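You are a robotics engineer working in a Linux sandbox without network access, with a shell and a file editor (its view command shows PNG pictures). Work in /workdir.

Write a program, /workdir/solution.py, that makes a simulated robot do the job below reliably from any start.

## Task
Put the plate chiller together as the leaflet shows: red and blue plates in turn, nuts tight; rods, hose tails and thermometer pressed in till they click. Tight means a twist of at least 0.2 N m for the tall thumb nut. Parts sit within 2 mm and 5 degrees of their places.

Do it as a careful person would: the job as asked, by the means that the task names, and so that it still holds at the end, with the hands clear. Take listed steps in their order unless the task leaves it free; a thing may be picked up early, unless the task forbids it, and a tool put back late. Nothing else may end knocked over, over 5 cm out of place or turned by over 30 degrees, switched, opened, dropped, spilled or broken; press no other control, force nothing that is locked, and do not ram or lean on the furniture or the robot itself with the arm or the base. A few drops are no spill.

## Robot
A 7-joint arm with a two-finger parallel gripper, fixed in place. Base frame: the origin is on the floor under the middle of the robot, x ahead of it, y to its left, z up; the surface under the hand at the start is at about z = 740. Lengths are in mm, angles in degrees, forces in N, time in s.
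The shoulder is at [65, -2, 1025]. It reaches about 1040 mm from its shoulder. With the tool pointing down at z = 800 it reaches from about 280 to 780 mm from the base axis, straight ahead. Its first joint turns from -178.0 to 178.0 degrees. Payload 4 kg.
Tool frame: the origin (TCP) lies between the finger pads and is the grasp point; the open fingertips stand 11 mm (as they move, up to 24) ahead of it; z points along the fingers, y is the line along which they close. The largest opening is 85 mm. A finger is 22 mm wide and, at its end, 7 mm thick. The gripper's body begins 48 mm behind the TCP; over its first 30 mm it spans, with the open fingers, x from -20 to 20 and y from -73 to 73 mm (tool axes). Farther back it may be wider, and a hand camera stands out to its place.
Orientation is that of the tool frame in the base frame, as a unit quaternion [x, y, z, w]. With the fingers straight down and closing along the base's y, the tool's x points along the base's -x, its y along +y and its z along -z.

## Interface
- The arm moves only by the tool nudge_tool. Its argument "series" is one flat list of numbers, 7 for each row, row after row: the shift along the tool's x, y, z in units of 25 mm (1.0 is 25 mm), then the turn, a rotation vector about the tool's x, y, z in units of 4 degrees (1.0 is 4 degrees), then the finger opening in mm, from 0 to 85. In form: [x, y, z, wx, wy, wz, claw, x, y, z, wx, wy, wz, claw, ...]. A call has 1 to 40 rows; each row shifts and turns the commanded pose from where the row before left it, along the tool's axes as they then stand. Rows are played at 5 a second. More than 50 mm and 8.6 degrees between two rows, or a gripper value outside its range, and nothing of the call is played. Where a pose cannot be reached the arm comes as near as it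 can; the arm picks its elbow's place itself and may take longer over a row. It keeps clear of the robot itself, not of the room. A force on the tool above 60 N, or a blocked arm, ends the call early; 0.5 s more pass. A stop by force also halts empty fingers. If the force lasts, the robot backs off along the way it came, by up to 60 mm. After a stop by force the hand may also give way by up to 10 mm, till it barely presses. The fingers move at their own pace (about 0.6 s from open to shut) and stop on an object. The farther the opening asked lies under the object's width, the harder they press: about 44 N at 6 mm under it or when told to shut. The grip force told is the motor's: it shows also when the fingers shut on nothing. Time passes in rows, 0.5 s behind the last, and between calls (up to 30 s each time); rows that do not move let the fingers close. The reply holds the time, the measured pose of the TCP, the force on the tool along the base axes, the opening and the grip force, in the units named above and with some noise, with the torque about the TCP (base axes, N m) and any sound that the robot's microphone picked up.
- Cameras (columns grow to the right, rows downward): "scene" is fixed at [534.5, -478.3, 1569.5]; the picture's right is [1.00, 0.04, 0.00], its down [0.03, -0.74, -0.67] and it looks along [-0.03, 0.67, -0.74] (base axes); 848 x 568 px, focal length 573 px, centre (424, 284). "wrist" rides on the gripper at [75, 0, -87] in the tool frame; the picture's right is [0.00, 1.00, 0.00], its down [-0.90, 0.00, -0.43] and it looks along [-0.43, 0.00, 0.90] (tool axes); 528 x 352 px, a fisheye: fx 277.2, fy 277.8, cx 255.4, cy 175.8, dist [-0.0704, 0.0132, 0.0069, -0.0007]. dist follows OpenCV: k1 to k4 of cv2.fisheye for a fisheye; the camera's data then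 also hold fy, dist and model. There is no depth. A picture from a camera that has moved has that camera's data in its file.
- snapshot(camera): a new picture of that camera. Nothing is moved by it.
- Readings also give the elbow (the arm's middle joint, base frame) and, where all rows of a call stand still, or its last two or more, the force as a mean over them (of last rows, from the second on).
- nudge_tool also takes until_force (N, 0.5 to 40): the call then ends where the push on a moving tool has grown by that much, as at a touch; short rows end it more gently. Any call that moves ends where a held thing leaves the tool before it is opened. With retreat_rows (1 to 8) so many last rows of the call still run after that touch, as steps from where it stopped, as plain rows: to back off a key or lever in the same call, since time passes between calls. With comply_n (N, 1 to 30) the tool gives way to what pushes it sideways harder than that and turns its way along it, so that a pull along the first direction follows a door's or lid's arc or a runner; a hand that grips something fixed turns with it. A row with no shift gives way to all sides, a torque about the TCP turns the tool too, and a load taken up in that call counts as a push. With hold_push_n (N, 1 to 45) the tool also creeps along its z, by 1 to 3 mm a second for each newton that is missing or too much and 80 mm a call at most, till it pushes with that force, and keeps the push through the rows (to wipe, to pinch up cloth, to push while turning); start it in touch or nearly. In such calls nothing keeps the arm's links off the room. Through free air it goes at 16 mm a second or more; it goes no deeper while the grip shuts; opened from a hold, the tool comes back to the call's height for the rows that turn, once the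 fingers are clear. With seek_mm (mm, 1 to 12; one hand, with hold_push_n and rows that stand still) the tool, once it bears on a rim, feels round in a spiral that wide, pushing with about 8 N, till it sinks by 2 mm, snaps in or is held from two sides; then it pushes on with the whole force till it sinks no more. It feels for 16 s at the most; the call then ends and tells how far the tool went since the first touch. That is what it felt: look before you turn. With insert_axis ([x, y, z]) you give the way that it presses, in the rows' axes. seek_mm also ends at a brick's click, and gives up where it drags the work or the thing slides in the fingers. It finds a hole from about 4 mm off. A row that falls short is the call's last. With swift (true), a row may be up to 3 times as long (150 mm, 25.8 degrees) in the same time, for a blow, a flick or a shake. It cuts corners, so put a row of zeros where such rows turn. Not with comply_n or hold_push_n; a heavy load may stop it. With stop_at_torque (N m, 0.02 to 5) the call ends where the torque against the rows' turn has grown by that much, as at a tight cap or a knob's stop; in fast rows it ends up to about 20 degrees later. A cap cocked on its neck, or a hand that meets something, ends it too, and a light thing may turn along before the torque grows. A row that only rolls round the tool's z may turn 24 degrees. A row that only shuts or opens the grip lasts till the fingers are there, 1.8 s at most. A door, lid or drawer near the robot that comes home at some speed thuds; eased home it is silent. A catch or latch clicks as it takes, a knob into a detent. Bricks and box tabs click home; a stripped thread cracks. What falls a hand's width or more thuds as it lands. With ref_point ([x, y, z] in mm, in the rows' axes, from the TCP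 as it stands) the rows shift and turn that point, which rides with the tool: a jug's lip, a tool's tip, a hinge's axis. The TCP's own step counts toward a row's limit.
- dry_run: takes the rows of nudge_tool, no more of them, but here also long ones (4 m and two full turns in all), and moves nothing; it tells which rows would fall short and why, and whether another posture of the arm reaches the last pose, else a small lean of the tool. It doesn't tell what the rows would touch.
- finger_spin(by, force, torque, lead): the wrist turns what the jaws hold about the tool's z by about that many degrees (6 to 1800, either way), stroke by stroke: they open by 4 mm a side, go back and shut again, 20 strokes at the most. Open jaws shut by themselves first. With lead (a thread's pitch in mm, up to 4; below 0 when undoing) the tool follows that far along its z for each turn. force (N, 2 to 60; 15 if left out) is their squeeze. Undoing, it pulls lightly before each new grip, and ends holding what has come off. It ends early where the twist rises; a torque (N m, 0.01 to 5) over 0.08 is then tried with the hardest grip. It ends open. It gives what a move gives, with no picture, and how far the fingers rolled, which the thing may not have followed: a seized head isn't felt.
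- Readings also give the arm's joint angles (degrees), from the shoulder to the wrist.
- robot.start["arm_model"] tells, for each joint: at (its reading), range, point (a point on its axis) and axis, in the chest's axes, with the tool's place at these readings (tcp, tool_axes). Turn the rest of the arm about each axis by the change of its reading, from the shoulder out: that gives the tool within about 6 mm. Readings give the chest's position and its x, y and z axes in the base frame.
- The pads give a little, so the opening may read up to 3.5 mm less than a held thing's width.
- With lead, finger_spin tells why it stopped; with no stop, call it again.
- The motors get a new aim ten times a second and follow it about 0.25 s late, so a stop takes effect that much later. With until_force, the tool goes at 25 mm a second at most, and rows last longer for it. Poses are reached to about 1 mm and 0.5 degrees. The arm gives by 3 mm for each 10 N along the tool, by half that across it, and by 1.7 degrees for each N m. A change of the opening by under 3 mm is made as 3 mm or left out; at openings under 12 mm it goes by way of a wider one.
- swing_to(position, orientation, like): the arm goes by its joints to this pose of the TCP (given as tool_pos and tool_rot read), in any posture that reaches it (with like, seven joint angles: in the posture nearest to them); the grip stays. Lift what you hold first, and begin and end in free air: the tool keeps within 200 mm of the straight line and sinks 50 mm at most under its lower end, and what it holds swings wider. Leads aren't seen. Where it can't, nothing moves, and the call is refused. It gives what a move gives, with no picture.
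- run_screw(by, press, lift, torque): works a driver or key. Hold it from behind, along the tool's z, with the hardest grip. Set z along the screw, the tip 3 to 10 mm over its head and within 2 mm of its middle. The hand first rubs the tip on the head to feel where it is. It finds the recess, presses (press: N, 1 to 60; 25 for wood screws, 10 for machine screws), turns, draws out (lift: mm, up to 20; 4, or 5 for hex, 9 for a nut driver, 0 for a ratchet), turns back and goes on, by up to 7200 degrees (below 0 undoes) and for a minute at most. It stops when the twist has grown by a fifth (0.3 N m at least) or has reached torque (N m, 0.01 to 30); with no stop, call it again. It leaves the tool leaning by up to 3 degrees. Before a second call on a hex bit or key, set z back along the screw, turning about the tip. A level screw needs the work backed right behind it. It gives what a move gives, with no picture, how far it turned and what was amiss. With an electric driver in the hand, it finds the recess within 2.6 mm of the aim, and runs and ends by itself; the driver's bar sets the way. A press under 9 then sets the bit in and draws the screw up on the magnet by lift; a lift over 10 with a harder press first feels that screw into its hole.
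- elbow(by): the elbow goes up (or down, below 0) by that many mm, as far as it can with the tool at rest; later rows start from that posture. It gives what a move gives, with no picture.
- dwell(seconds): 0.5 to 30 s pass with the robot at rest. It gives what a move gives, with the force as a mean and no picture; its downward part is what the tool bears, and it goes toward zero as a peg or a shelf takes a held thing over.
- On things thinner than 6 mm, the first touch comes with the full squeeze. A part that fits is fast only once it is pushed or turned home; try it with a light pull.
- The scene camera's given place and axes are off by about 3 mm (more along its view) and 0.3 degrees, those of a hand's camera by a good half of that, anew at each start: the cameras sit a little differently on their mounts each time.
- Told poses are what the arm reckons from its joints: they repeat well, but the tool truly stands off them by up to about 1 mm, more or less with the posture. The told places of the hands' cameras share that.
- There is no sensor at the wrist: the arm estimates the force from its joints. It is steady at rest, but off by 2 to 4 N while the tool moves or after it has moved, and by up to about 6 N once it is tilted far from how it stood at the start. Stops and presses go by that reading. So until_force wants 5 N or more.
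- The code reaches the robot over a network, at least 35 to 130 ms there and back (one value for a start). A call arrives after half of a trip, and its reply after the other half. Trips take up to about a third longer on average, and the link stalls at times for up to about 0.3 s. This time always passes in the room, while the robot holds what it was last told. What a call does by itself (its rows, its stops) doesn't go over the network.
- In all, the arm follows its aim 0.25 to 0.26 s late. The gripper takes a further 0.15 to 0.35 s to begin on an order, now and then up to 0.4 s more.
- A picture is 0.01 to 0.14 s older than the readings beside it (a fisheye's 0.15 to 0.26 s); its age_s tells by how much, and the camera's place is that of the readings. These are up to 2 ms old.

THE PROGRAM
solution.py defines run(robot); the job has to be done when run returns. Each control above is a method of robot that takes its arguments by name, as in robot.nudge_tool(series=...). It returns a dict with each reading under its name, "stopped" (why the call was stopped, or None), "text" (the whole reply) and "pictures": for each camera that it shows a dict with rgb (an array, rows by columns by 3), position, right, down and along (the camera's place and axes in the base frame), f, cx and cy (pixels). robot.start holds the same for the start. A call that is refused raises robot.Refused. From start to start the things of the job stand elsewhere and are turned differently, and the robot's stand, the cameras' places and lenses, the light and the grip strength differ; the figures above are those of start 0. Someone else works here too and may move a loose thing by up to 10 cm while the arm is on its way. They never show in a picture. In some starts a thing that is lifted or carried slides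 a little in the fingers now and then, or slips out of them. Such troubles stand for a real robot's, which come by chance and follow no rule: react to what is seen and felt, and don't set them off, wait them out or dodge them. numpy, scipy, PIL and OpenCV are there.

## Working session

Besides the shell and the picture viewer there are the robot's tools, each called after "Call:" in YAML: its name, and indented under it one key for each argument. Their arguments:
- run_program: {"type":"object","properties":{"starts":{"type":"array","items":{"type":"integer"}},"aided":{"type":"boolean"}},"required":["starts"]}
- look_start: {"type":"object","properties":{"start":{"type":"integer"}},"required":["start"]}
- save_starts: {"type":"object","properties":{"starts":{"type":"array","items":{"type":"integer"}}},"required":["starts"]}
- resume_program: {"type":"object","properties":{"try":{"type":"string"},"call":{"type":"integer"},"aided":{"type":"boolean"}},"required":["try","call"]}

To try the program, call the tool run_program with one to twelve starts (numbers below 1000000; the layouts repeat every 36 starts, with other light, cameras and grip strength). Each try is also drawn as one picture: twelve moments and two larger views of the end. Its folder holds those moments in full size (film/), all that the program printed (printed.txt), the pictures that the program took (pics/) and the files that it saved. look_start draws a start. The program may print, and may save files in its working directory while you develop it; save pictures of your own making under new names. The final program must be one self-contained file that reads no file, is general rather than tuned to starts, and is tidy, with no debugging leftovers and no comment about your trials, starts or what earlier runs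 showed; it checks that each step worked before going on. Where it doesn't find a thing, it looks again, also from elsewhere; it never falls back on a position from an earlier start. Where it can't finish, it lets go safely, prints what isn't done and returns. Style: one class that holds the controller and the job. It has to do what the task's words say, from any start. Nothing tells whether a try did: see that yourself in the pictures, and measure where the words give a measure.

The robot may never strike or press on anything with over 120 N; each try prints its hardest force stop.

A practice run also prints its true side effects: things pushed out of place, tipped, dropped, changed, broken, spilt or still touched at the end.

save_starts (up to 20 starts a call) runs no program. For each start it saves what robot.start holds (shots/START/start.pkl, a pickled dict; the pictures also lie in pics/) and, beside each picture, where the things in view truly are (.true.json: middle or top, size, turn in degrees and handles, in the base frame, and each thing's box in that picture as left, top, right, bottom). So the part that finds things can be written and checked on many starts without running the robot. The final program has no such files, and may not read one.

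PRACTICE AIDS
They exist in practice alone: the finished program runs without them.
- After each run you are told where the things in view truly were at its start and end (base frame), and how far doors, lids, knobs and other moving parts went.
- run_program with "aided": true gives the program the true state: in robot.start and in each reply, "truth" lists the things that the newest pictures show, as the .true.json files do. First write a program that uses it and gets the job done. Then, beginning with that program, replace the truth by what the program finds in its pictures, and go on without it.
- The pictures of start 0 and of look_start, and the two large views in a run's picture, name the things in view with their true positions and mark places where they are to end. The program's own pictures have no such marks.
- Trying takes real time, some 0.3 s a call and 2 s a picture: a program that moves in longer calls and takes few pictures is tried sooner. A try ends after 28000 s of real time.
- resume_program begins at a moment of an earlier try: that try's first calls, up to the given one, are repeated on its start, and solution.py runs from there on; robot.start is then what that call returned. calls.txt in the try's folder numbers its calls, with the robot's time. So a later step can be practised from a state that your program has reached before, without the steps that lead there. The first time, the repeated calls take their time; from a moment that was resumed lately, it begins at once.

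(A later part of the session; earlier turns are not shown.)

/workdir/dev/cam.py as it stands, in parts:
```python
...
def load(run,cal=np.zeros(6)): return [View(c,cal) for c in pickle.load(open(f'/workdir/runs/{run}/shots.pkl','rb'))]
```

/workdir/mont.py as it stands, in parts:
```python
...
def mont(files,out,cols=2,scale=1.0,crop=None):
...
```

```bash
cd /workdir; cut -c1-420 runs/010_start0/printed.txt | head -40; echo; head -50 runs/009_start0/printed.txt | cut -c1-300; ls runs/010_start0 runs/009_start0
```

```text
[-7.8, 68.1, -80.5, 89.8, 67.8, 81.3, 101.6] [502.8 242.8 836.6]
roll251.6 j7=-113.8 [502.7 242.9 835.8] e [0. 0. 0.] [ 0.2 -0.1 -0. ] 322.7 F [-2.9, -0.6, 2.7] [0.16, -0.31, 0.04] g 25.5 25.9 []
dwell [502.7 242.9 835.8] e [0. 0. 0.] [ 0.2 -0.1  0.3] 323.9 F [-2.6, -0.5, 3.1] [0.12, -0.26, 0.01] g 25.5 25.7 []
go [502.5 242.7 833.8] e [-0.2 -0.2 -2. ] [ 0.1 -0.2  0. ] 325.3 F [-1.9, -1.0, 0.9] [0.26, -0.17, -0.08] g 34.3 0.0 []
roll-288 j7=136.8 [503.2 242.9 834.6] e [ 0.5  0.  -1.2] [-0.3  0.   0.2] 330.5 F [-3.1, -0.2, -0.3] [0.15, -0.42, -0.09] g 34.3 0.0 []
go [503.  242.8 834.5] e [ 0.3 -0.1 -1.3] [-0.3  0.   0.2] 331.9 F [-2.9, 0.9, -0.1] [0.08, -0.31, -0.09] g 25.2 43.8 []
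roll286.6 j7=-110.5 [502.7 243.  833.5] e [0. 0. 0.] [0.2 0.  0.2] 340.0 F [-2.3, 0.5, 4.5] [0.11, -0.11, -0.05] g 25.2 43.8 []
dwell [502.7 243.  833.5] e [0. 0. 0.] [0.2 0.  0.2] 341.2 F [-2.4, 0.5, 4.7] [0.12, -0.13, -0.04] g 25.2 44.2 []
go [502.6 242.9 832.3] e [-0.1 -0.1 -1.2] [ 0.1 -0.1 -0. ] 342.6 F [-1.1, 0.5, 1.9] [0.02, -0.11, 0.02] g 33.9 0.1 []
roll-288 j7=138.6 [502.4 243.2 831.8] e [-0.3  0.2 -1.7] [-0.   0.1 -0. ] 347.9 F [-2.1, 0.6, -2.4] [-0.02, -0.35, 0.0] g 33.9 0.0 []
go [502.9 242.6 832.2] e [ 0.2 -0.4 -1.3] [-0.3  0.  -0.1] 349.3 F [-1.9, -1.5, -1.5] [0.28, -0.31, 0.03] g 25.2 43.9 []
roll288 j7=-108.6 [502.5 242.8 831.2] e [0. 0. 0.] [ 0.2 -0.1 -0. ] 357.4 F [-2.1, -0.2, 5.0] [0.04, -0.17, -0.12] g 25.2 43.6 []
dwell [502.5 242.8 831.2] e [0. 0. 0.] [ 0.2 -0.1  0.1] 358.5 F [-1.5, 0.3, 3.6] [-0.02, -0.21, -0.12] g 25.2 43.9 []
go [502.4 242.7 829.5] e [-0.1 -0.1 -1.7] [ 0.2 -0.1  0.1] 360.0 F [-2.4, 1.4, 0.8] [-0.07, -0.27, -0.14] g 33.9 0.1 []
roll-288 j7=139.6 [502.9 242.4 829.6] e [ 0.4 -0.4 -1.6] [-0.3  0.1 -0.2] 365.1 F [-2.7, -0.1, 0.3] [0.11, -0.27, 0.04] g 33.9 0.0 []
go [502.9 242.6 829.5] e [ 0.4 -0.2 -1.7] [ 0.  -0.4 -0. ] 366.7 F [-1.8, 0.8, 0.7] [-0.04, -0.3, -0.03] g 25.2 44.1 []
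roll288 j7=-106.8 [502.7 242.8 828.3] e [0. 0. 0.] [ 0.1 -0.1  0.4] 374.9 F [-4.1, -0.7, 4.8] [0.12, -0.32, -0.04] g 24.8 44.2 []
dwell [502.7 242.8 828.3] e [0. 0. 0.] [ 0.1 -0.1  0.4] 376.0 F [-4.2, -0.8, 4.9] [0.12, -0.33, -0.04] g 24.8 43.7 []
go [502.7 242.8 828.3] e [0. 0. 0.] [ 0.1 -0.1  0.4] 377.9 F [-3.0, -0.2, 0.9] [0.16, -0.36, -0.08] g 34.3 0.1 []
roll-288 j7=138.5 [503.1 242.6 826.7] e [ 0.4 -0.2 -1.6] [ 0.  -0.1 -0.1] 383.0 F [-1.6, 0.2, 0.6] [0.09, -0.2, -0.03] g 34.3 0.1 []
go [502.8 242.7 826.4] e [ 0.1 -0.1 -1.9] [0.1 0.  0.1] 384.4 F [-1.2, 0.2, 1.0] [-0.06, -0.18, -0.09] g 24.8 43.2 []
roll288 j7=-108.3 [502.5 242.9 825.3] e [0. 0. 0.] [ 0.2  0.  -0. ] 392.5 F [-3.5, -0.2, 4.8] [-0.01, -0.25, -0.06] g 24.5 43.3 []
dwell [502.5 242.9 825.3] e [0. 0. 0.] [ 0.2  0.  -0. ] 393.6 F [-3.5, -0.1, 4.8] [-0.02, -0.24, -0.06] g 24.5 43.7 []
go [502.5 242.9 825.8] e [0.  0.  0.5] [ 0.2  0.  -0. ] 395.5 F [-2.6, 1.0, 1.9] [0.0, -0.2, -0.06] g 34.3 0.0 []
roll-288 j7=139.2 [503.1 242.3 823.7] e [ 0.6 -0.6 -1.6] [-0.1 -0.1 -0.3] 400.6 F [-3.2, 0.8, 0.6] [0.04, -0.36, -0.2] g 34.3 0.2 []
go [502.7 242.5 823.5] e [ 0.2 -0.4 -1.8] [0.  0.  0.1] 402.1 F [-1.4, -1.1, 2.1] [0.08, -0.29, -0.18] g 24.5 43.8 []
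roll288 j7=-3.9 [502.6 243.  822.8] e [0. 0. 0.] [0. 0. 0.] 411.7 F [-1.1, -1.5, 1.2] [0.17, -0.25, -0.15] g 24.5 43.7 ['stopped in row 7: the torque grew by the amount asked; the commanded pose is now the measured one']
dwell [502.6 243.  822.8] e [0. 0. 0.] [-0.2  0.  -0.1] 412.9 F [-1.3, -1.3, 0.7] [0.15, -0.24, -0.13] g 24.5 44.1 []
roll4 j7=-7.0 [502.6 243.  822.8] e [0. 0. 0.] [-0.1 -0.1 -0.3] 413.7 F [-2.7, -0.2, 0.9] [0.09, -0.42, 0.12] g 24.5 43.8 []
dwell [502.6 243.  822.8] e [0. 0. 0.] [-0.1 -0.1 -0.3] 414.8 F [-2.9, -0.5, 0.9] [0.1, -0.44, 0.12] g 24.5 43.4 []
roll4 j7=-10.3 [502.6 243.  822.8] e [0. 0. 0.] [-0.1 -0.  -0.3] 415.6 F [-1.8, 0.1, 0.6] [-0.02, -0.32, 0.11] g 24.5 43.6 []
dwell [502.6 243.  822.8] e [0. 0. 0.] [-0.1 -0.  -0.3] 416.8 F [-2.1, 0.0, 0.7] [-0.02, -0.3, 0.11] g 24.5 43.5 []
roll4 j7=-13.6 [502.6 243.  822.8] e [0. 0. 0.] [-0.1 -0.  -0.4] 417.7 F [-2.2, -0.7, 0.1] [0.22, -0.29, 0.08] g 24.5 44.2 []
dwell [502.6 243.  822.8] e [0. 0. 0.] [-0.1 -0.  -0.4] 418.8 F [-2.3, -0.6, 0.1] [0.21, -0.31, 0.05] g 24.5 44.0 []
roll4 j7=-16.7 [502.6 243.  822.8] e [0. 0. 0.] [-0.1 -0.  -0.7] 419.6 F [-1.5, -2.0, -0.5] [0.32, -0.29, 0.12] g 24.5 44.0 []
dwell [502.6 243.  822.8] e [0. 0. 0.] [-0.1 -0.  -0.7] 420.8 F [-1.6, -1.8, -0.5] [0.32, -0.3, 0.1] g 24.5 43.8 []
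roll4 j7=-19.9 [502.6 243.  822.7] e [ 0.   0.  -0.1] [-0.1 -0.  -0.7] 421.6 F [-1.4, 0.3, 0.2] [0.14, -0.09, 0.23] g 24.5 43.8 []
dwell [502.6 243.  822.7] e [ 0.   0.  -0.1] [-0.1 -0.  -0.7] 422.8 F [-1.2, 0.0, 0.2] [0.13, -0.09, 0.22] g 24.5 43.6 []
roll4 j7=-23.1 [502.6 243.  822.7] e [ 0.   0.  -0.1] [ 0.   0.  -0.8] 423.6 F [-0.8, -0.5, 0.7] [0.1, -0.15, 0.3] g 24.5 43.2 []
dwell [502.6 243.  822.7] e [ 0.   0.  -0.1] [ 0.   0.  -0.8] 424.8 F [-1.1, -0.4, 0.6] [0.07, -0.14, 0.27] g 24.5 43.7 []

go [503.2 303.7 870.2] e [-0.6 -0.3  0.2] [0. 0. 0.] 173.7 F [-1.8, -0.4, -0.1] [0.13, -0.25, -0.11] g 66.5 0.0 []
swing [259.6 475.  870.2] e [-0.4  0.   0.2] [ 0.2  0.2 -0.1] 176.3 F [-1.8, 0.0, 0.9] [0.13, -0.21, 0.04] g 66.5 0.0 []
go [259.6 474.8 769.8] e [-0.4 -0.2 -0.1] [ 0.1  0.2 -0.1] 178.2 F [-3.0, 0.2, -0.2] [0.06, -0.42, 0.03] g 66.5 0.0 []
go [260.4 474.8 770.1] e [ 0.4 -0.2  0.2] [ 0.2  0.2 -0.1] 180.1 F [-2.7, -0.2, -0.4] [-0.02, -0.45, -0.04] g 56.0 43.4 []
go [259.9 474.9 865.3] e [-0.1 -0.1  0.3] [ 0.1  0.2 -0.1] 181.8 F [-1.9, 1.1, -1.7] [-0.08, -0.21, -0.15] g 56.0 43.8 []
swing [504.  303.4 864.8] e [ 0.3 -0.4 -0.2] [ 0.  -0.3 -0. ] 184.4 F [-2.9, 0.6, -1.1] [-0.07, -0.44, -0.05] g 56.0 43.3 []
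go [503.6 304.1 842.2] e [-0.1  0.3  0.3] [ 0.  -0.3 -0. ] 185.5 F [-2.7, -1.3, -0.6] [0.3, -0.36, -0.12] g 56.0 43.5 []
go [503.9 303.8 790.9] e [0.2 0.  0. ] [ 0.  -0.3  0.1] 188.8 F [-0.6, 1.6, 1.2] [-0.11, -0.1, 0.03] g 56.0 42.8 ["stopped in row 12: the force on the tool changed by as much as was asked; the commanded pose now lies on the row's line, as far along as the tool got"]
go [503.8 303.8 790.9] e [0.1 0.  0. ] [ 0.  -0.3  0.1] 190.2 F [-0.7, 1.7, 0.9] [-0.11, -0.1, 0.04] g 66.1 0.0 []
go [503.7 303.6 870. ] e [ 0.  -0.2  0. ] [-0.  -0.1  0.1] 191.7 F [-2.3, 0.4, -1.0] [0.0, -0.25, -0.13] g 66.1 0.1 []
swing [723.2  -4.8 869.4] e [ 0.2 -0.8 -0.6] [ 0.1 -0.   0.2] 194.3 F [-1.6, 1.4, -0.3] [-0.11, -0.17, 0.02] g 66.1 0.1 []
go [723.2  -4.2 769.9] e [ 0.2 -0.2  0. ] [0.  0.  0.2] 196.1 F [-3.2, 1.2, 0.3] [-0.19, -0.5, -0.08] g 69.3 0.1 []
go [723.   -4.1 770. ] e [ 0.  -0.1  0.1] [0.  0.  0.2] 198.1 F [-3.3, 1.2, 0.3] [-0.21, -0.47, -0.09] g 56.0 43.8 []
go [723.4  -4.3 865.7] e [ 0.4 -0.3  0.7] [0.  0.1 0.2] 199.9 F [-2.1, -0.4, -1.5] [0.13, -0.32, -0.03] g 56.0 43.4 []
swing [503.5 304.6 865.1] e [-0.2  0.8  0.1] [-0.3  0.1 -0. ] 202.5 F [-2.4, -0.9, -1.6] [0.2, -0.29, -0.08] g 56.0 43.2 []
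go [503.9 303.6 842. ] e [ 0.2 -0.2  0.1] [-0.3 -0.  -0. ] 203.5 F [-1.6, 0.2, -0.9] [0.11, -0.24, -0.05] g 56.0 43.8 []
go [503.8 304.  795.2] e [0.1 0.2 0. ] [-0.3 -0.  -0. ] 206.7 F [-2.2, -1.1, 1.4] [0.25, -0.19, -0.02] g 56.0 43.8 ["stopped in row 11: the force on the tool changed by as much as was asked; the commanded pose now lies on the row's line, as far along as the tool got"]
go [503.8 304.  795.2] e [0.1 0.2 0. ] [-0.3 -0.  -0. ] 208.1 F [-1.9, -1.0, 0.9] [0.25, -0.2, 0.0] g 66.1 0.0 []
go [503.4 303.3 870.7] e [-0.3 -0.5  0.7] [ 0.   0.1 -0. ] 209.5 F [-2.3, 0.1, -0.8] [0.07, -0.29, -0.09] g 66.1 0.0 []
swing [326.8 529.  869.8] e [-0.2  0.  -0.2] [-0.   0.3 -0.1] 212.0 F [-1.0, -1.1, -0.6] [0.26, -0.06, -0.05] g 66.1 0.0 []
go [326.9 529.1 770.1] e [-0.1  0.1  0.2] [-0.   0.3 -0.1] 213.8 F [-2.7, 0.0, -0.2] [0.15, -0.25, -0.16] g 69.3 0.1 []
go [326.9 529.1 770.3] e [-0.1  0.1  0.4] [-0.2  0.2 -0.1] 216.0 F [-2.6, -0.3, 0.0] [0.16, -0.25, -0.16] g 56.0 43.6 []
go [327.1 528.9 865.3] e [ 0.1 -0.1  0.3] [-0.   0.3 -0.1] 217.6 F [-2.4, 1.3, -1.7] [-0.06, -0.31, -0.1] g 56.0 43.3 []
swing [504.3 303.3 865.2] e [ 0.6 -0.5  0.2] [ 0.  0. -0.] 220.1 F [-2.6, -0.3, -1.2] [0.03, -0.33, -0.04] g 56.0 43.4 []
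go [503.8 303.7 841.4] e [ 0.1 -0.1 -0.5] [ 0.  0. -0.] 221.1 F [-3.6, -1.0, -0.5] [0.18, -0.48, -0.01] g 56.0 43.5 []
go [503.7 304.3 799.4] e [0.  0.5 0. ] [ 0.  0. -0.] 223.9 F [-2.6, 0.6, 0.8] [-0.1, -0.22, 0.11] g 56.0 43.5 ["stopped in row 10: the force on the tool changed by as much as was asked; the commanded pose now lies on the row's line, as far along as the tool got"]
go [503.7 304.3 799.5] e [0.  0.5 0.1] [ 0.  0. -0.] 225.3 F [-2.9, 0.5, 0.3] [-0.06, -0.26, 0.1] g 66.1 0.1 []
go [504.  303.4 870.3] e [ 0.3 -0.4  0.3] [ 0.  0. -0.] 226.8 F [-1.9, -0.3, -0.9] [0.13, -0.25, -0.08] g 66.1 0.1 []
swing [783.6  58.7 870.4] e [-0.   0.2  0.4] [ 0.  -0.3 -0.2] 229.9 F [-3.3, 1.2, -0.9] [-0.11, -0.49, -0.14] g 66.1 0.0 []
go [783.6  57.9 770. ] e [-0.  -0.6 -0.6] [ 0.1 -0.2 -0.2] 231.6 F [-0.9, 0.4, -0.1] [-0.09, -0.1, -0.02] g 69.3 0.1 []
go [783.6  58.2 770.3] e [-0.  -0.3 -0.3] [ 0.2 -0.2 -0.2] 233.5 F [-1.5, 0.2, -0.7] [-0.07, -0.12, -0.04] g 56.0 43.5 []
go [783.2  58.  865.1] e [-0.4 -0.5  0.1] [ 0.  -0.3 -0.2] 235.1 F [-2.7, -0.7, -3.4] [0.16, -0.38, 0.03] g 56.0 43.9 []
swing [500.7 306.6 864.9] e [-0.6  0.3 -0.1] [-0.2 -0.   0.1] 238.3 F [-2.8, 0.6, -1.3] [0.08, -0.38, 0.0] g 56.0 43.0 []
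go [501.1 306.3 841.5] e [-0.2 -0.  -0.1] [-0.2 -0.2  0. ] 239.3 F [-2.1, 0.9, -1.2] [-0.05, -0.3, 0.01] g 56.0 43.5 []
go [501.6 306.3 827.1] e [ 0.3 -0.   0. ] [-0.1 -0.3 -0.1] 241.0 F [-2.8, 0.4, -1.1] [0.0, -0.28, -0.01] g 56.0 43.4 ["stopped in row 5: the force on the tool changed by as much as was asked; the commanded pose now lies on the row's line, as far along as the tool got"]
go [501.6 306.4 827.4] e [0.3 0.1 0.3] [-0.1 -0.3 -0.1] 242.4 F [-2.8, 0.5, -0.5] [-0.01, -0.28, -0.01] g 66.1 0.0 []
go [501.4 306.  866. ] e [ 0.1 -0.3  1. ] [-0.  -0.3 -0.1] 243.4 F [-3.5, 0.8, -1.6] [-0.11, -0.47, -0.1] g 66.1 0.1 []
swing [338.8 242.5 865.7] e [-0.5 -0.4  0.7] [ 0.3  0.1 -0.2] 245.7 F [-2.2, 2.1, -0.8] [-0.19, -0.29, -0.12] g 66.1 0.0 []
go [338.6 243.  761.4] e [-0.7  0.1 -0.3] [ 0.2  0.1 -0.2] 247.6 F [-2.7, -0.4, 0.8] [0.15, -0.3, -0.05] g 72.1 0.1 []
go [339.1 242.8 761.5] e [-0.2 -0.1 -0.2] [ 0.2  0.1 -0.2] 249.5 F [-0.4, 1.9, 0.6] [-0.06, 0.16, -0.07] g 56.0 44.1 []
go [339.  242.8 864.9] e [-0.3 -0.1 -0.1] [ 0.1  0.1 -0.2] 251.4 F [-2.9, 0.6, -5.5] [-0.03, -0.45, -0.2] g 56.0 44.0 []
swing [504.  303.7 864.7] e [ 0.3 -0.1 -0.3] [0.  0.1 0.3] 253.7 F [-2.2, 0.8, -5.5] [-0.04, -0.24, -0.03] g 56.0 44.4 []
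go [503.9 304.  849.6] e [ 0.2  0.2 -0.1] [-0.   0.3  0.3] 254.7 F [-2.2, -0.2, -2.5] [0.02, -0.26, -0.01] g 56.0 43.7 []
go [503.8 304.4 810.1] e [0.1 0.6 5.4] [0.  0.1 0.3] 257.8 F [-6.1, -1.8, 7.2] [0.06, -0.38, -0.03] g 56.0 43.7 []
snap 0
go [503.9 304.5 810.2] e [0.2 0.7 5.5] [0.  0.  0.3] 260.0 F [-2.9, 0.9, 0.2] [-0.11, -0.47, -0.06] g 70.3 0.0 []
go [503.3 303.4 869.7] e [-0.4 -0.4 -0.3] [ 0.1 -0.   0.3] 261.5 F [-1.7, 0.6, -0.2] [0.1, -0.23, -0.04] g 70.3 0.1 []
swing [461.5 -14.7 870.1] e [0.5 0.3 0.1] [0.2 0.2 0. ] 266.5 F [-2.1, 1.4, 0.2] [0.06, -0.19, 0.03] g 70.3 0.0 []
go [460.5 -15.1 777.6] e [-0.5 -0.1 -0.2] [0.1 0.  0. ] 268.2 F [-1.2, 0.6, 1.7] [0.03, -0.14, -0.15] g 45.5 0.1 []
go [460.5 -15.1 777.9] e [-0.5 -0.1  0.1] [0.1 0.  0. ] 269.6 F [-1.1, 0.5, 1.8] [0.03, -0.12, -0.16] g 25.2 44.2 []
runs/009_start0:
calls.txt
film
film.png
pics
printed.txt
shots.pkl
solution.py

runs/010_start0:
calls.txt
film
film.png
pics
printed.txt
shots.pkl
solution.py
```

View /workdir/runs/010_start0/film.png

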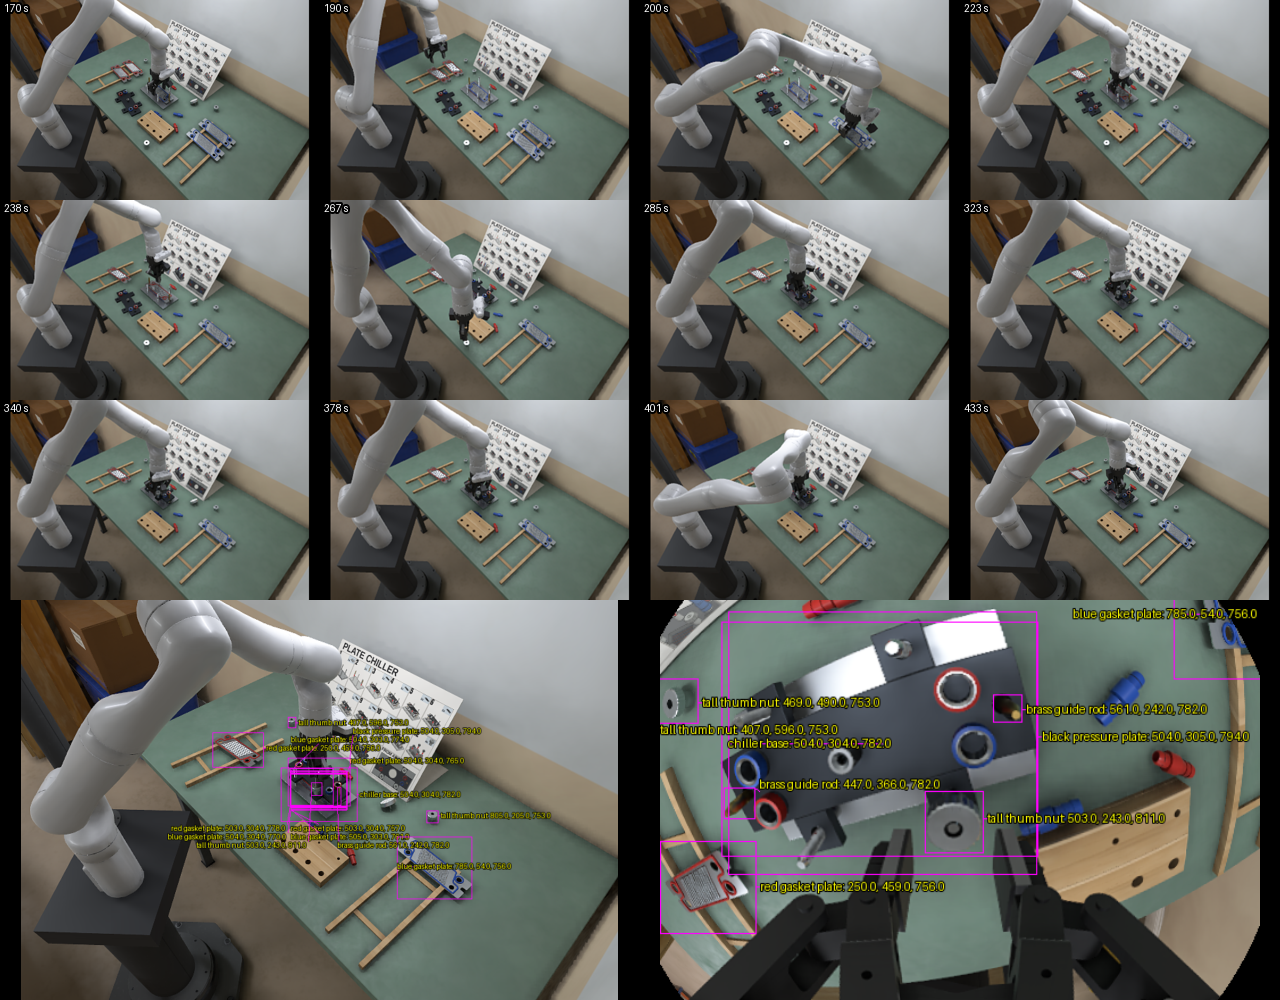

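```bash
cd /workdir; cat > /tmp/lay.py <<'E'
import json,glob,pickle,numpy as np,cv2
im=np.full((1500,1200,3),255,np.uint8)
def px(x,y): return (int(x+200),int(900-y))
col={'red':(0,0,255),'blu':(255,0,0),'tal':(0,150,0),'chi':(120,120,120),'bla':(0,0,0),'bra':(0,180,220)}
for s in range(36):
    st=pickle.load(open(f'shots/{s}/start.pkl','rb'))
    f=glob.glob(f'shots/{s}/pics/*scene.true.json')+glob.glob(f'shots/{s}/*scene*.true.json')
    T=json.load(open(f[0]))
    T=T if isinstance(T,list) else T.get('things',T)
    if s==0: print(T[0])
    A=[]
    for t in T:
        m=t.get('middle') or t.get('top'); c=col.get(t['name'][:3],(255,0,255))
        cv2.circle(im,px(m[0],m[1]),4,c,-1);A.append((np.degrees(np.arctan2(m[1],m[0]-60)),np.hypot(m[1],m[0]-60)))
    A=np.array(A);b=[t for t in T if t['name'].startswith('chi')]
    print(s,np.round(st['tool_pos']),np.round(A.min(0)),np.round(A.max(0)),b[0].get('middle') if b else None, np.round(st['pictures']['scene']['position']),st['joint angles'][6])
cv2.circle(im,px(60,0),10,(0,0,0),2)
for r in (236,728): cv2.circle(im,px(60,0),r,(0,0,0),1)
cv2.imwrite('v/lay.png',cv2.resize(im,None,fx=.6,fy=.6,interpolation=cv2.INTER_AREA))
E
python /tmp/lay.py
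```

```text
{'name': 'chiller base', 'centre': [504.0, 304.0, 782.0], 'size': [200.0, 112.0, 83.0], 'yaw': -47.0, 'tilt': 0, 'foot_top_z': [740.0, 823.0], 'box': [369, 218, 478, 313]}Traceback (most recent call last):
  File "/tmp/lay.py", line 14, in <module>
    cv2.circle(im,px(m[0],m[1]),4,c,-1);A.append((np.degrees(np.arctan2(m[1],m[0]-60)),np.hypot(m[1],m[0]-60)))
                     ~^^^
TypeError: 'NoneType' object is not subscriptable
```

View /workdir/v/lay.png

```text
The path /workdir/v/lay.png does not exist. Please provide a valid path.
```

```bash
cd /workdir; sed -i "s/t.get('middle') or t.get('top')/t['centre']/; s/b\[0\].get('middle')/(b[0]['centre'],b[0]['yaw'])/" /tmp/lay.py; python /tmp/lay.py
```

```text
{'name': 'chiller base', 'centre': [504.0, 304.0, 782.0], 'size': [200.0, 112.0, 83.0], 'yaw': -47.0, 'tilt': 0, 'foot_top_z': [740.0, 823.0], 'box': [369, 218, 478, 313]}
0 [ 218.  405. 1032.] [-13. 370.] [ 80. 773.] ([504.0, 304.0, 782.0], -47.0) [ 534. -478. 1570.] 111.5
1 [ 399.  229. 1108.] [  5. 367.] [ 85. 762.] ([403.0, 389.0, 782.0], -45.0) [-402.  616. 1402.] 145.0
2 [ 282.  363. 1100.] [-29. 316.] [ 48. 795.] ([610.0, 90.0, 782.0], -90.0) [ -68. -444. 1735.] 122.3
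3 [ 269.  373. 1032.] [ -9. 386.] [ 71. 860.] ([556.0, 295.0, 782.0], -45.0) [ 518. -511. 1643.] 119.2
4 [ 348. -301. 1078.] [-57. 256.] [ 50. 796.] ([515.0, -36.0, 782.0], -89.0) [ 154.  712. 1454.] -133.4
5 [ 504. -203. 1000.] [-31. 384.] [ 48. 762.] ([599.0, 146.0, 782.0], 89.0) [ 142. 1136. 1787.] -140.3
6 [ 121.  443. 1036.] [ -3. 403.] [ 81. 816.] ([485.0, 397.0, 782.0], -48.0) [-695.  420. 1605.] 97.8
7 [ 330.  373. 1045.] [  3. 336.] [ 82. 786.] ([509.0, 354.0, 782.0], -45.0) [-346.  380. 1490.] 126.1
8 [ 440. -134. 1064.] [-40. 395.] [ 44. 754.] ([571.0, 0.0, 782.0], -91.0) [  92.  656. 1615.] -154.6
9 [ 438.  141. 1032.] [-15. 269.] [ 68. 838.] ([564.0, 256.0, 782.0], 49.0) [-210.  469. 1527.] 137.8
10 [ 226.  390. 1029.] [  9. 466.] [ 88. 885.] ([393.0, 526.0, 782.0], 154.0) [-726.  567. 1633.] 112.5
11 [ 460.  -12. 1095.] [-54. 248.] [ 34. 726.] ([550.0, -81.0, 782.0], -93.0) [ -46.  967. 1612.] 138.5
12 [ 458.  -45. 1028.] [ -6. 317.] [ 84. 821.] ([474.0, 318.0, 782.0], -45.0) [-726.  566. 1636.] 137.9
13 [ 434.  305. 1093.] [ -8. 277.] [ 73. 814.] ([535.0, 273.0, 782.0], -17.0) [-388.  366. 1528.] 139.2
14 [ 160.  393. 1073.] [-17. 362.] [ 64. 796.] ([560.0, 240.0, 782.0], -90.0) [ 138.  942. 1584.] 104.2
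15 [ 482. -251. 1040.] [-64. 229.] [ 36. 740.] ([551.0, -88.0, 782.0], -82.0) [ 237.  691. 1417.] -136.0
16 [ 460.   -9. 1062.] [ -5. 406.] [ 76. 774.] ([558.0, 355.0, 782.0], -45.0) [-270.  522. 1666.] 136.4
17 [ 198.  414. 1057.] [ -2. 405.] [ 86. 751.] ([474.0, 389.0, 782.0], -45.0) [ 371. -517. 1554.] 108.3
18 [ 240.  392. 1047.] [ -3. 336.] [ 82. 842.] ([497.0, 309.0, 782.0], -46.0) [-407.  672. 1478.] 115.1
19 [ 374. -267. 1029.] [-62. 226.] [ 33. 711.] ([510.0, -160.0, 782.0], -90.0) [ 136.  540. 1620.] -135.6
20 [ 454.    9. 1107.] [-62. 300.] [ 25. 762.] ([510.0, -160.0, 782.0], -90.0) [ -28. -644. 1715.] 149.6
21 [ 207.  449. 1032.] [ -8. 322.] [ 80. 790.] ([515.0, 309.0, 782.0], -22.0) [ 426. -605. 1549.] 108.6
22 [ 243.  381. 1068.] [  6. 400.] [ 90. 746.] ([438.0, 424.0, 782.0], -45.0) [-416.  563. 1450.] 115.8
23 [ 299.  350. 1008.] [-12. 354.] [ 80. 784.] ([618.0, 206.0, 782.0], -132.0) [ 504. -455. 1661.] 123.7
24 [ 435.  290. 1057.] [ -9. 296.] [ 81. 763.] ([521.0, 277.0, 782.0], -44.0) [ 499. -368. 1718.] 139.8
25 [ 440.  133. 1079.] [ -7. 349.] [ 82. 795.] ([509.0, 283.0, 782.0], -45.0) [-436.  465. 1515.] 139.3
26 [ 465.  -70. 1085.] [ -4. 383.] [ 81. 808.] ([466.0, 347.0, 782.0], -43.0) [-257.  355. 1732.] -162.2
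27 [ 114.  418. 1049.] [ -7. 263.] [ 87. 691.] ([474.0, 318.0, 782.0], -45.0) [ 302. -404. 1704.] 96.9
28 [  53.  456. 1051.] [  8. 448.] [ 88. 839.] ([510.0, 432.0, 782.0], -30.0) [ 377. -241. 1712.] 90.2
29 [ 156. -433. 1022.] [-106.  291.] [-18. 709.] ([281.0, -440.0, 782.0], -130.0) [ 613.  238. 1627.] -101.8
30 [ 450.  134. 1022.] [  5. 476.] [ 81. 836.] ([474.0, 460.0, 782.0], -45.0) [-559.  543. 1907.] 142.4
31 [ 249.  386. 1052.] [ -8. 330.] [ 71. 794.] ([536.0, 318.0, 782.0], 121.0) [ 481. -436. 1758.] 115.9
32 [ 474.   69. 1101.] [-11. 336.] [ 77. 789.] ([567.0, 233.0, 782.0], 41.0) [-178.  620. 1524.] 140.2
33 [ 543.   11. 1001.] [-48. 263.] [ 43. 719.] ([515.0, -55.0, 782.0], -91.0) [-101.  604. 1490.] 155.7
34 [ 491.  -21. 1065.] [  1. 400.] [ 83. 816.] ([479.0, 338.0, 782.0], -46.0) [-121.  332. 1687.] 139.1
35 [ 416.  -71. 1086.] [-14. 271.] [ 72. 729.] ([509.0, 283.0, 782.0], -45.0) [ 432. -566. 1482.] -120.7
```

View /workdir/v/lay.png

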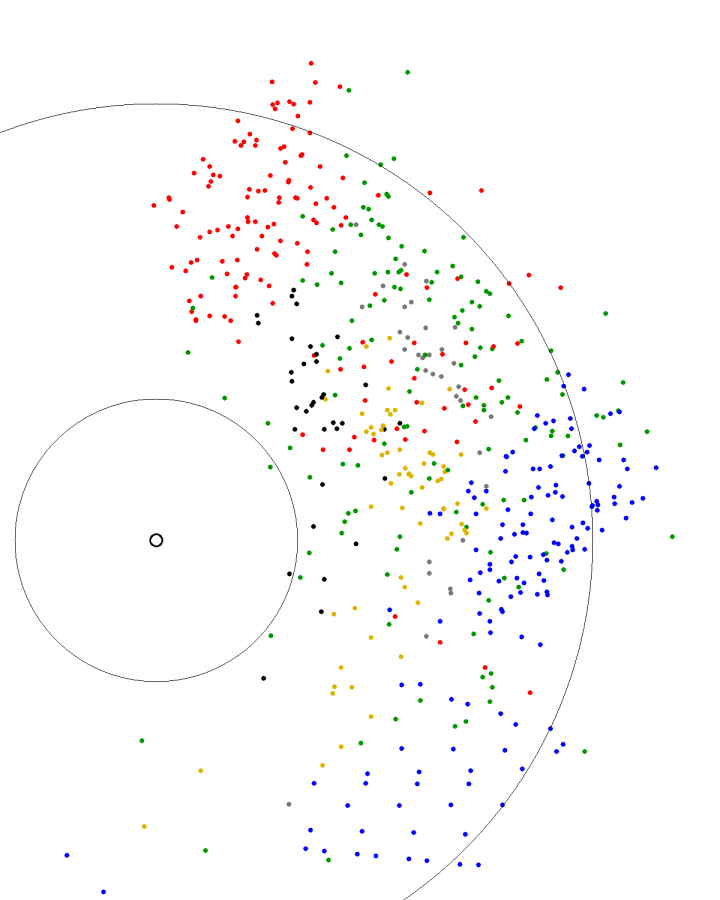

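```bash
cd /workdir; cat > /tmp/sec.py <<'E'
import json,glob,pickle,numpy as np,cv2,sys
sys.path.insert(0,'/workdir'); from mont import mont
ims=[]
for s in range(36):
    st=pickle.load(open(f'shots/{s}/start.pkl','rb'));c=st['pictures']['scene']
    X,Y=np.meshgrid(np.arange(-300,1200,4.),np.arange(1100,-1000,-4.))
    P=np.stack([X,Y,X*0+740],-1)-c['position'];d=P@np.array([c['right'],c['down'],c['along']]).T
    u=(c['cx']+c['f']*d[...,0]/d[...,2]).astype('f4');v=(c['cy']+c['f']*d[...,1]/d[...,2]).astype('f4');u[d[...,2]<1]=-9
    o=cv2.remap(c['rgb'],u,v,cv2.INTER_LINEAR).astype(float)+1
    g=(o[...,1]>1.12*o[...,0])&(o[...,1]>1.03*o[...,2])&(o[...,1]>30)
    r=np.hypot(X-60,Y);az=np.degrees(np.arctan2(Y,X-60))
    m=g&(r>250)&(r<800)
    T=json.load(open(glob.glob(f'shots/{s}/**/*scene*.true.json',recursive=True)[0]));T=T if isinstance(T,list) else T['things']
    A=[np.degrees(np.arctan2(t['centre'][1],t['centre'][0]-60)) for t in T]
    print(s,np.round(np.percentile(az[m],[1,50,99])),np.round([min(A),max(A)]),np.round(np.median(o[m],0)),round(c['f']),c['rgb'].shape)
    if s%3==0:
        im=o.astype('u1')[...,::-1].copy();cv2.circle(im,(90,275),59,(0,0,255),1);cv2.circle(im,(90,275),182,(0,0,255),1);ims.append(im)
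mont(ims,'v/a.png',6,.7)
print(st['arm_model'])
E
python /tmp/sec.py
```

```text
0 [-19.  48. 104.] [-13.  80.] [107. 134. 123.] 573 (568, 848, 3)
1 [-19.  42. 101.] [ 5. 85.] [119. 138. 120.] 654 (568, 848, 3)
2 [-48.   3.  58.] [-29.  48.] [107. 130. 120.] 780 (568, 848, 3)
3 [-16.  46.  96.] [-9. 71.] [117. 150. 139.] 684 (568, 848, 3)
4 [-74.  -1.  64.] [-57.  50.] [ 84. 104.  93.] 583 (568, 848, 3)
5 [-60.  -4.  63.] [-31.  48.] [ 99. 120. 108.] 780 (568, 848, 3)
6 [ -6.  58. 103.] [-3. 81.] [127. 147. 127.] 780 (568, 848, 3)
7 [-20.  45.  97.] [ 3. 82.] [122. 148. 134.] 682 (568, 848, 3)
8 [-64.  -2.  56.] [-40.  44.] [ 92. 108.  89.] 702 (568, 848, 3)
9 [-24.  39.  88.] [-15.  68.] [106. 129. 120.] 629 (568, 848, 3)
10 [-13.  44. 104.] [ 9. 88.] [104. 124. 108.] 780 (568, 848, 3)
11 [-70.   4.  60.] [-54.  34.] [117. 148. 140.] 780 (568, 848, 3)
12 [-17.  50. 106.] [-6. 84.] [114. 132. 112.] 780 (568, 848, 3)
13 [-15.  48.  93.] [-8. 73.] [112. 130. 110.] 780 (568, 848, 3)
14 [-57.  -2.  70.] [-17.  64.] [ 88. 104.  87.] 646 (568, 848, 3)
15 [-75.  -4.  54.] [-64.  36.] [103. 126. 115.] 662 (568, 848, 3)
16 [-20.  42.  94.] [-5. 76.] [ 96. 117. 110.] 685 (568, 848, 3)
17 [-19.  43. 104.] [-2. 86.] [ 98. 123. 109.] 573 (568, 848, 3)
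18 [-24.  46. 100.] [-3. 82.] [104. 125. 107.] 695 (568, 848, 3)
19 [-75. -25.  54.] [-62.  33.] [106. 120. 100.] 689 (568, 848, 3)
20 [-69.  -2.  53.] [-62.  25.] [115. 138. 121.] 762 (568, 848, 3)
21 [-17.  43. 103.] [-8. 80.] [109. 133. 115.] 735 (568, 848, 3)
22 [-16.  46. 102.] [ 6. 90.] [104. 133. 123.] 607 (568, 848, 3)
23 [-19.  44.  99.] [-12.  80.] [110. 132. 117.] 644 (568, 848, 3)
24 [-22.  47. 103.] [-9. 81.] [ 99. 115.  97.] 535 (568, 848, 3)
25 [-23.  43.  98.] [-7. 82.] [128. 150. 126.] 687 (568, 848, 3)
26 [-5. 51. 93.] [-4. 81.] [148. 169. 149.] 769 (568, 848, 3)
27 [-20.  47. 100.] [-7. 87.] [100. 124. 111.] 643 (568, 848, 3)
28 [-10.  49. 103.] [ 8. 88.] [ 98. 122. 113.] 568 (568, 848, 3)
29 [-117.  -50.    6.] [-106.  -18.] [109. 130. 114.] 668 (568, 848, 3)
30 [-12.  47. 102.] [ 5. 81.] [122. 140. 117.] 780 (568, 848, 3)
31 [-21.  42. 102.] [-8. 71.] [ 97. 116. 101.] 577 (568, 848, 3)
32 [-24.  40.  94.] [-11.  77.] [118. 134. 116.] 589 (568, 848, 3)
33 [-68.   4.  61.] [-48.  43.] [122. 139. 115.] 731 (568, 848, 3)
34 [-20.  47.  99.] [ 1. 83.] [116. 145. 126.] 639 (568, 848, 3)
35 [-20.  35. 103.] [-14.  72.] [ 98. 124. 111.] 630 (568, 848, 3)
{'at': [-137.22, -39.53, -74.42, 89.8, -38.5, 100.06, -120.73], 'range': [[-175.0, 175.0], [-126.0, 126.0], [-175.0, 175.0], [2.0, 145.0], [-175.0, 175.0], [-117.0, 117.0], [-175.0, 175.0]], 'point': [[60.0, 0.0, -128.4], [56.3, 3.9, 0.0], [150.3, 99.6, 162.3], [253.2, 192.5, 320.6], [362.8, 18.0, 352.9], [416.4, -71.5, 371.3], [416.4, -71.3, 203.9]], 'axis': [[0.0, 0.0, 1.0], [0.6792, -0.734, 0.0], [-0.4671, -0.4322, -0.7713], [0.7278, 0.3075, -0.613], [-0.5038, 0.8462, -0.1737], [0.8592, 0.5116, 0.0001], [0.0004, -0.0008, 1.0]], 'slides': [False, False, False, False, False, False, False], 'tcp': [416.4, -71.2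, 61.8], 'tool_axes': [[-1.0, -0.0007, 0.0004], [-0.0007, 1.0, 0.0008], [-0.0004, 0.0008, -1.0]]}
```

View /workdir/v/a.png

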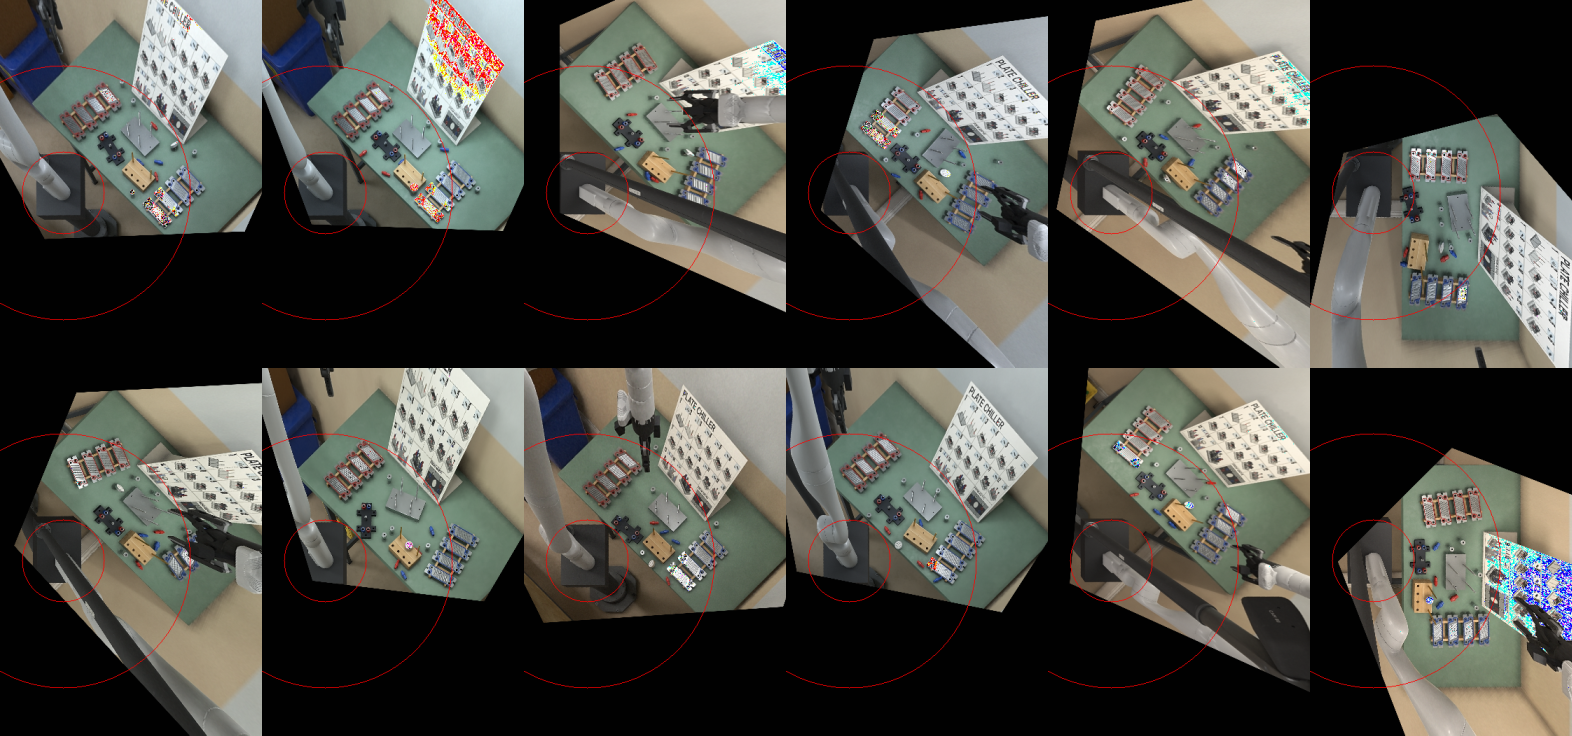

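```bash
cd /workdir; python - <<'E'
import pickle
for s in range(36):
    st=pickle.load(open(f'shots/{s}/start.pkl','rb'));print(s,st['joint angles'],st['tool_rot'],st['elbow'])
print(st.keys()); print(st['text'])
E
```

```text
0 [68.5, 18.2, -0.1, 87.1, 0.0, 74.7, 111.5] [-0.001, 1.0, 0.0, 0.0] [113.1, 119.8, 1425.2]
1 [30.1, 13.2, -5.0, 80.0, 1.1, 86.9, 145.0] [-0.001, 1.0, 0.001, 0.0] [144.8, 43.1, 1435.0]
2 [60.5, 15.3, 2.8, 78.4, -0.8, 86.2, 122.3] [0.0, 1.0, 0.001, 0.0] [120.0, 94.1, 1431.0]
3 [59.5, 17.3, -1.3, 88.4, 0.4, 74.3, 119.2] [-0.001, 1.0, 0.0, 0.0] [128.0, 105.0, 1426.9]
4 [-46.3, 14.5, 0.2, 83.7, -0.1, 81.9, -133.4] [-0.001, 1.0, 0.0, 0.0] [128.9, -80.0, 1431.9]
5 [-1.9, 28.9, 36.7, 81.6, -17.4, 75.1, -140.3] [0.0, 1.0, 0.0, 0.001] [267.0, -13.9, 1390.9]
6 [81.2, 19.8, -1.0, 84.0, 0.3, 76.2, 97.8] [-0.001, 1.0, 0.0, 0.0] [87.0, 140.0, 1421.0]
7 [53.8, 21.2, -0.1, 80.3, 0.0, 78.5, 126.1] [0.0, 1.0, 0.0, 0.0] [153.8, 120.0, 1417.1]
8 [-1.0, 13.2, 23.9, 88.9, -5.4, 79.0, -154.6] [0.0, 1.0, 0.0, 0.001] [157.9, -8.0, 1434.1]
9 [-21.4, 24.5, -60.9, 91.4, 21.8, 77.0, 137.8] [-0.001, 1.0, 0.0, 0.0] [215.2, -70.1, 1409.9]
10 [65.6, 17.0, -1.6, 89.4, 0.5, 73.6, 112.5] [0.002, 1.0, -0.001, 0.0] [116.1, 110.0, 1427.0]
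11 [126.0, -42.4, 78.4, 85.4, 42.3, 101.2, 138.5] [0.0, 1.0, 0.0, 0.0] [233.1, -219.9, 1340.0]
12 [121.1, -47.9, 79.7, 95.5, 47.0, 93.9, 137.9] [0.0, 1.0, 0.0, 0.0] [228.0, -257.9, 1312.1]
13 [35.6, 23.7, -5.7, 67.9, 2.3, 88.4, 139.2] [0.0, 1.0, 0.001, 0.001] [200.2, 93.9, 1410.0]
14 [75.0, 13.1, -0.6, 86.4, 0.1, 80.5, 104.2] [0.002, 1.0, 0.0, 0.0] [90.0, 90.8, 1434.9]
15 [-9.5, 27.5, 35.4, 75.4, -15.8, 81.8, -136.0] [0.0, 1.0, 0.0, 0.001] [254.2, -39.1, 1396.0]
16 [125.8, -44.0, 79.9, 90.6, 43.5, 96.5, 136.4] [0.0, 1.0, 0.0, 0.001] [237.0, -227.0, 1331.9]
17 [70.2, 17.8, -1.6, 82.9, 0.4, 79.4, 108.3] [-0.001, 1.0, -0.001, -0.001] [108.9, 119.0, 1425.1]
18 [65.1, 17.3, 0.2, 85.6, -0.2, 77.0, 115.1] [0.0, 1.0, 0.001, -0.001] [117.0, 110.9, 1426.9]
19 [-30.2, 15.3, 13.6, 92.0, -3.7, 73.1, -135.6] [0.001, 1.0, 0.0, 0.0] [154.9, -60.9, 1430.1]
20 [-47.8, 29.2, -81.3, 81.3, 28.9, 93.4, 149.6] [0.0, 1.0, 0.0, 0.0] [186.0, -155.1, 1394.9]
21 [72.3, 23.1, 0.8, 79.8, -0.3, 77.0, 108.6] [0.0, 1.0, 0.0, 0.0] [115.9, 155.8, 1412.1]
22 [63.5, 15.5, -0.7, 84.1, 0.1, 80.3, 115.8] [0.0, 1.0, 0.001, 0.0] [115.0, 97.9, 1429.9]
23 [53.5, 17.8, -2.6, 92.3, 0.8, 69.8, 123.7] [0.0, 1.0, 0.0, 0.0] [140.9, 100.0, 1425.0]
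24 [32.6, 23.2, -7.8, 75.4, 3.1, 81.5, 139.8] [0.0, 1.0, 0.0, 0.0] [202.0, 84.1, 1412.0]
25 [-24.4, 23.9, -65.3, 84.5, 21.7, 85.4, 139.3] [0.0, 1.0, 0.0, 0.0] [207.3, -76.0, 1412.1]
26 [13.5, 14.3, 31.2, 84.3, -7.4, 83.5, -162.2] [0.0, 1.0, 0.0, 0.0] [166.0, 18.9, 1432.1]
27 [80.8, 16.0, -2.2, 87.1, 0.6, 76.9, 96.9] [0.0, 1.0, 0.0, 0.0] [84.1, 112.9, 1429.1]
28 [92.8, 20.4, 3.0, 80.4, -0.9, 79.2, 90.2] [-0.001, 1.0, 0.0, 0.001] [58.2, 147.0, 1419.0]
29 [-76.5, 19.6, 1.7, 86.9, -0.7, 73.4, -101.8] [0.001, 1.0, -0.001, 0.001] [87.9, -138.8, 1421.1]
30 [-17.4, 23.5, -52.3, 91.3, 19.1, 74.5, 142.4] [-0.001, 1.0, 0.0, 0.001] [214.2, -55.9, 1413.1]
31 [62.7, 16.9, -1.3, 85.2, 0.4, 77.8, 115.9] [0.0, 1.0, 0.001, 0.0] [121.0, 106.0, 1426.9]
32 [-34.9, 32.8, -79.5, 77.8, 32.3, 94.6, 140.2] [0.0, 1.0, 0.0, 0.001] [236.0, -136.1, 1381.9]
33 [-28.5, 35.0, -52.2, 80.2, 27.7, 78.2, 155.7] [0.001, 1.0, -0.001, 0.0] [264.9, -119.9, 1372.1]
34 [129.5, -47.1, 81.7, 84.4, 47.3, 100.0, 139.1] [-0.002, 1.0, 0.0, -0.001] [262.2, -227.0, 1316.0]
35 [-137.2, -39.5, -74.4, 89.8, -38.5, 100.1, -120.7] [-0.001, 1.0, 0.0, 0.0] [253.0, 192.9, 1344.9]
dict_keys(['stopped', 'text', 'clock', 'tool_pos', 'tool_rot', 'ft_force', 'moment', 'opening', 'gripper_force', 'joint angles', 'elbow', 'chest position', 'chest axes', 'pictures', 'arm_model'])
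clock: 0.0
tool_pos: [416.3, -71.1, 1086.5]
tool_rot: [-0.001, 1.0, 0.0, 0.0]
ft_force: [0.0, 0.0, 0.0]
moment: [0.0, 0.0, 0.0]
opening: 85.3
gripper_force: 0.1
joint angles: [-137.2, -39.5, -74.4, 89.8, -38.5, 100.1, -120.7]
elbow: [253.0, 192.9, 1344.9]
chest position: [-0.0, -0.1, 1024.7]
chest axes: [[1.0, 0.0004, 0.0], [-0.0004, 1.0, 0.0], [0.0, 0.0, 1.0]]
```

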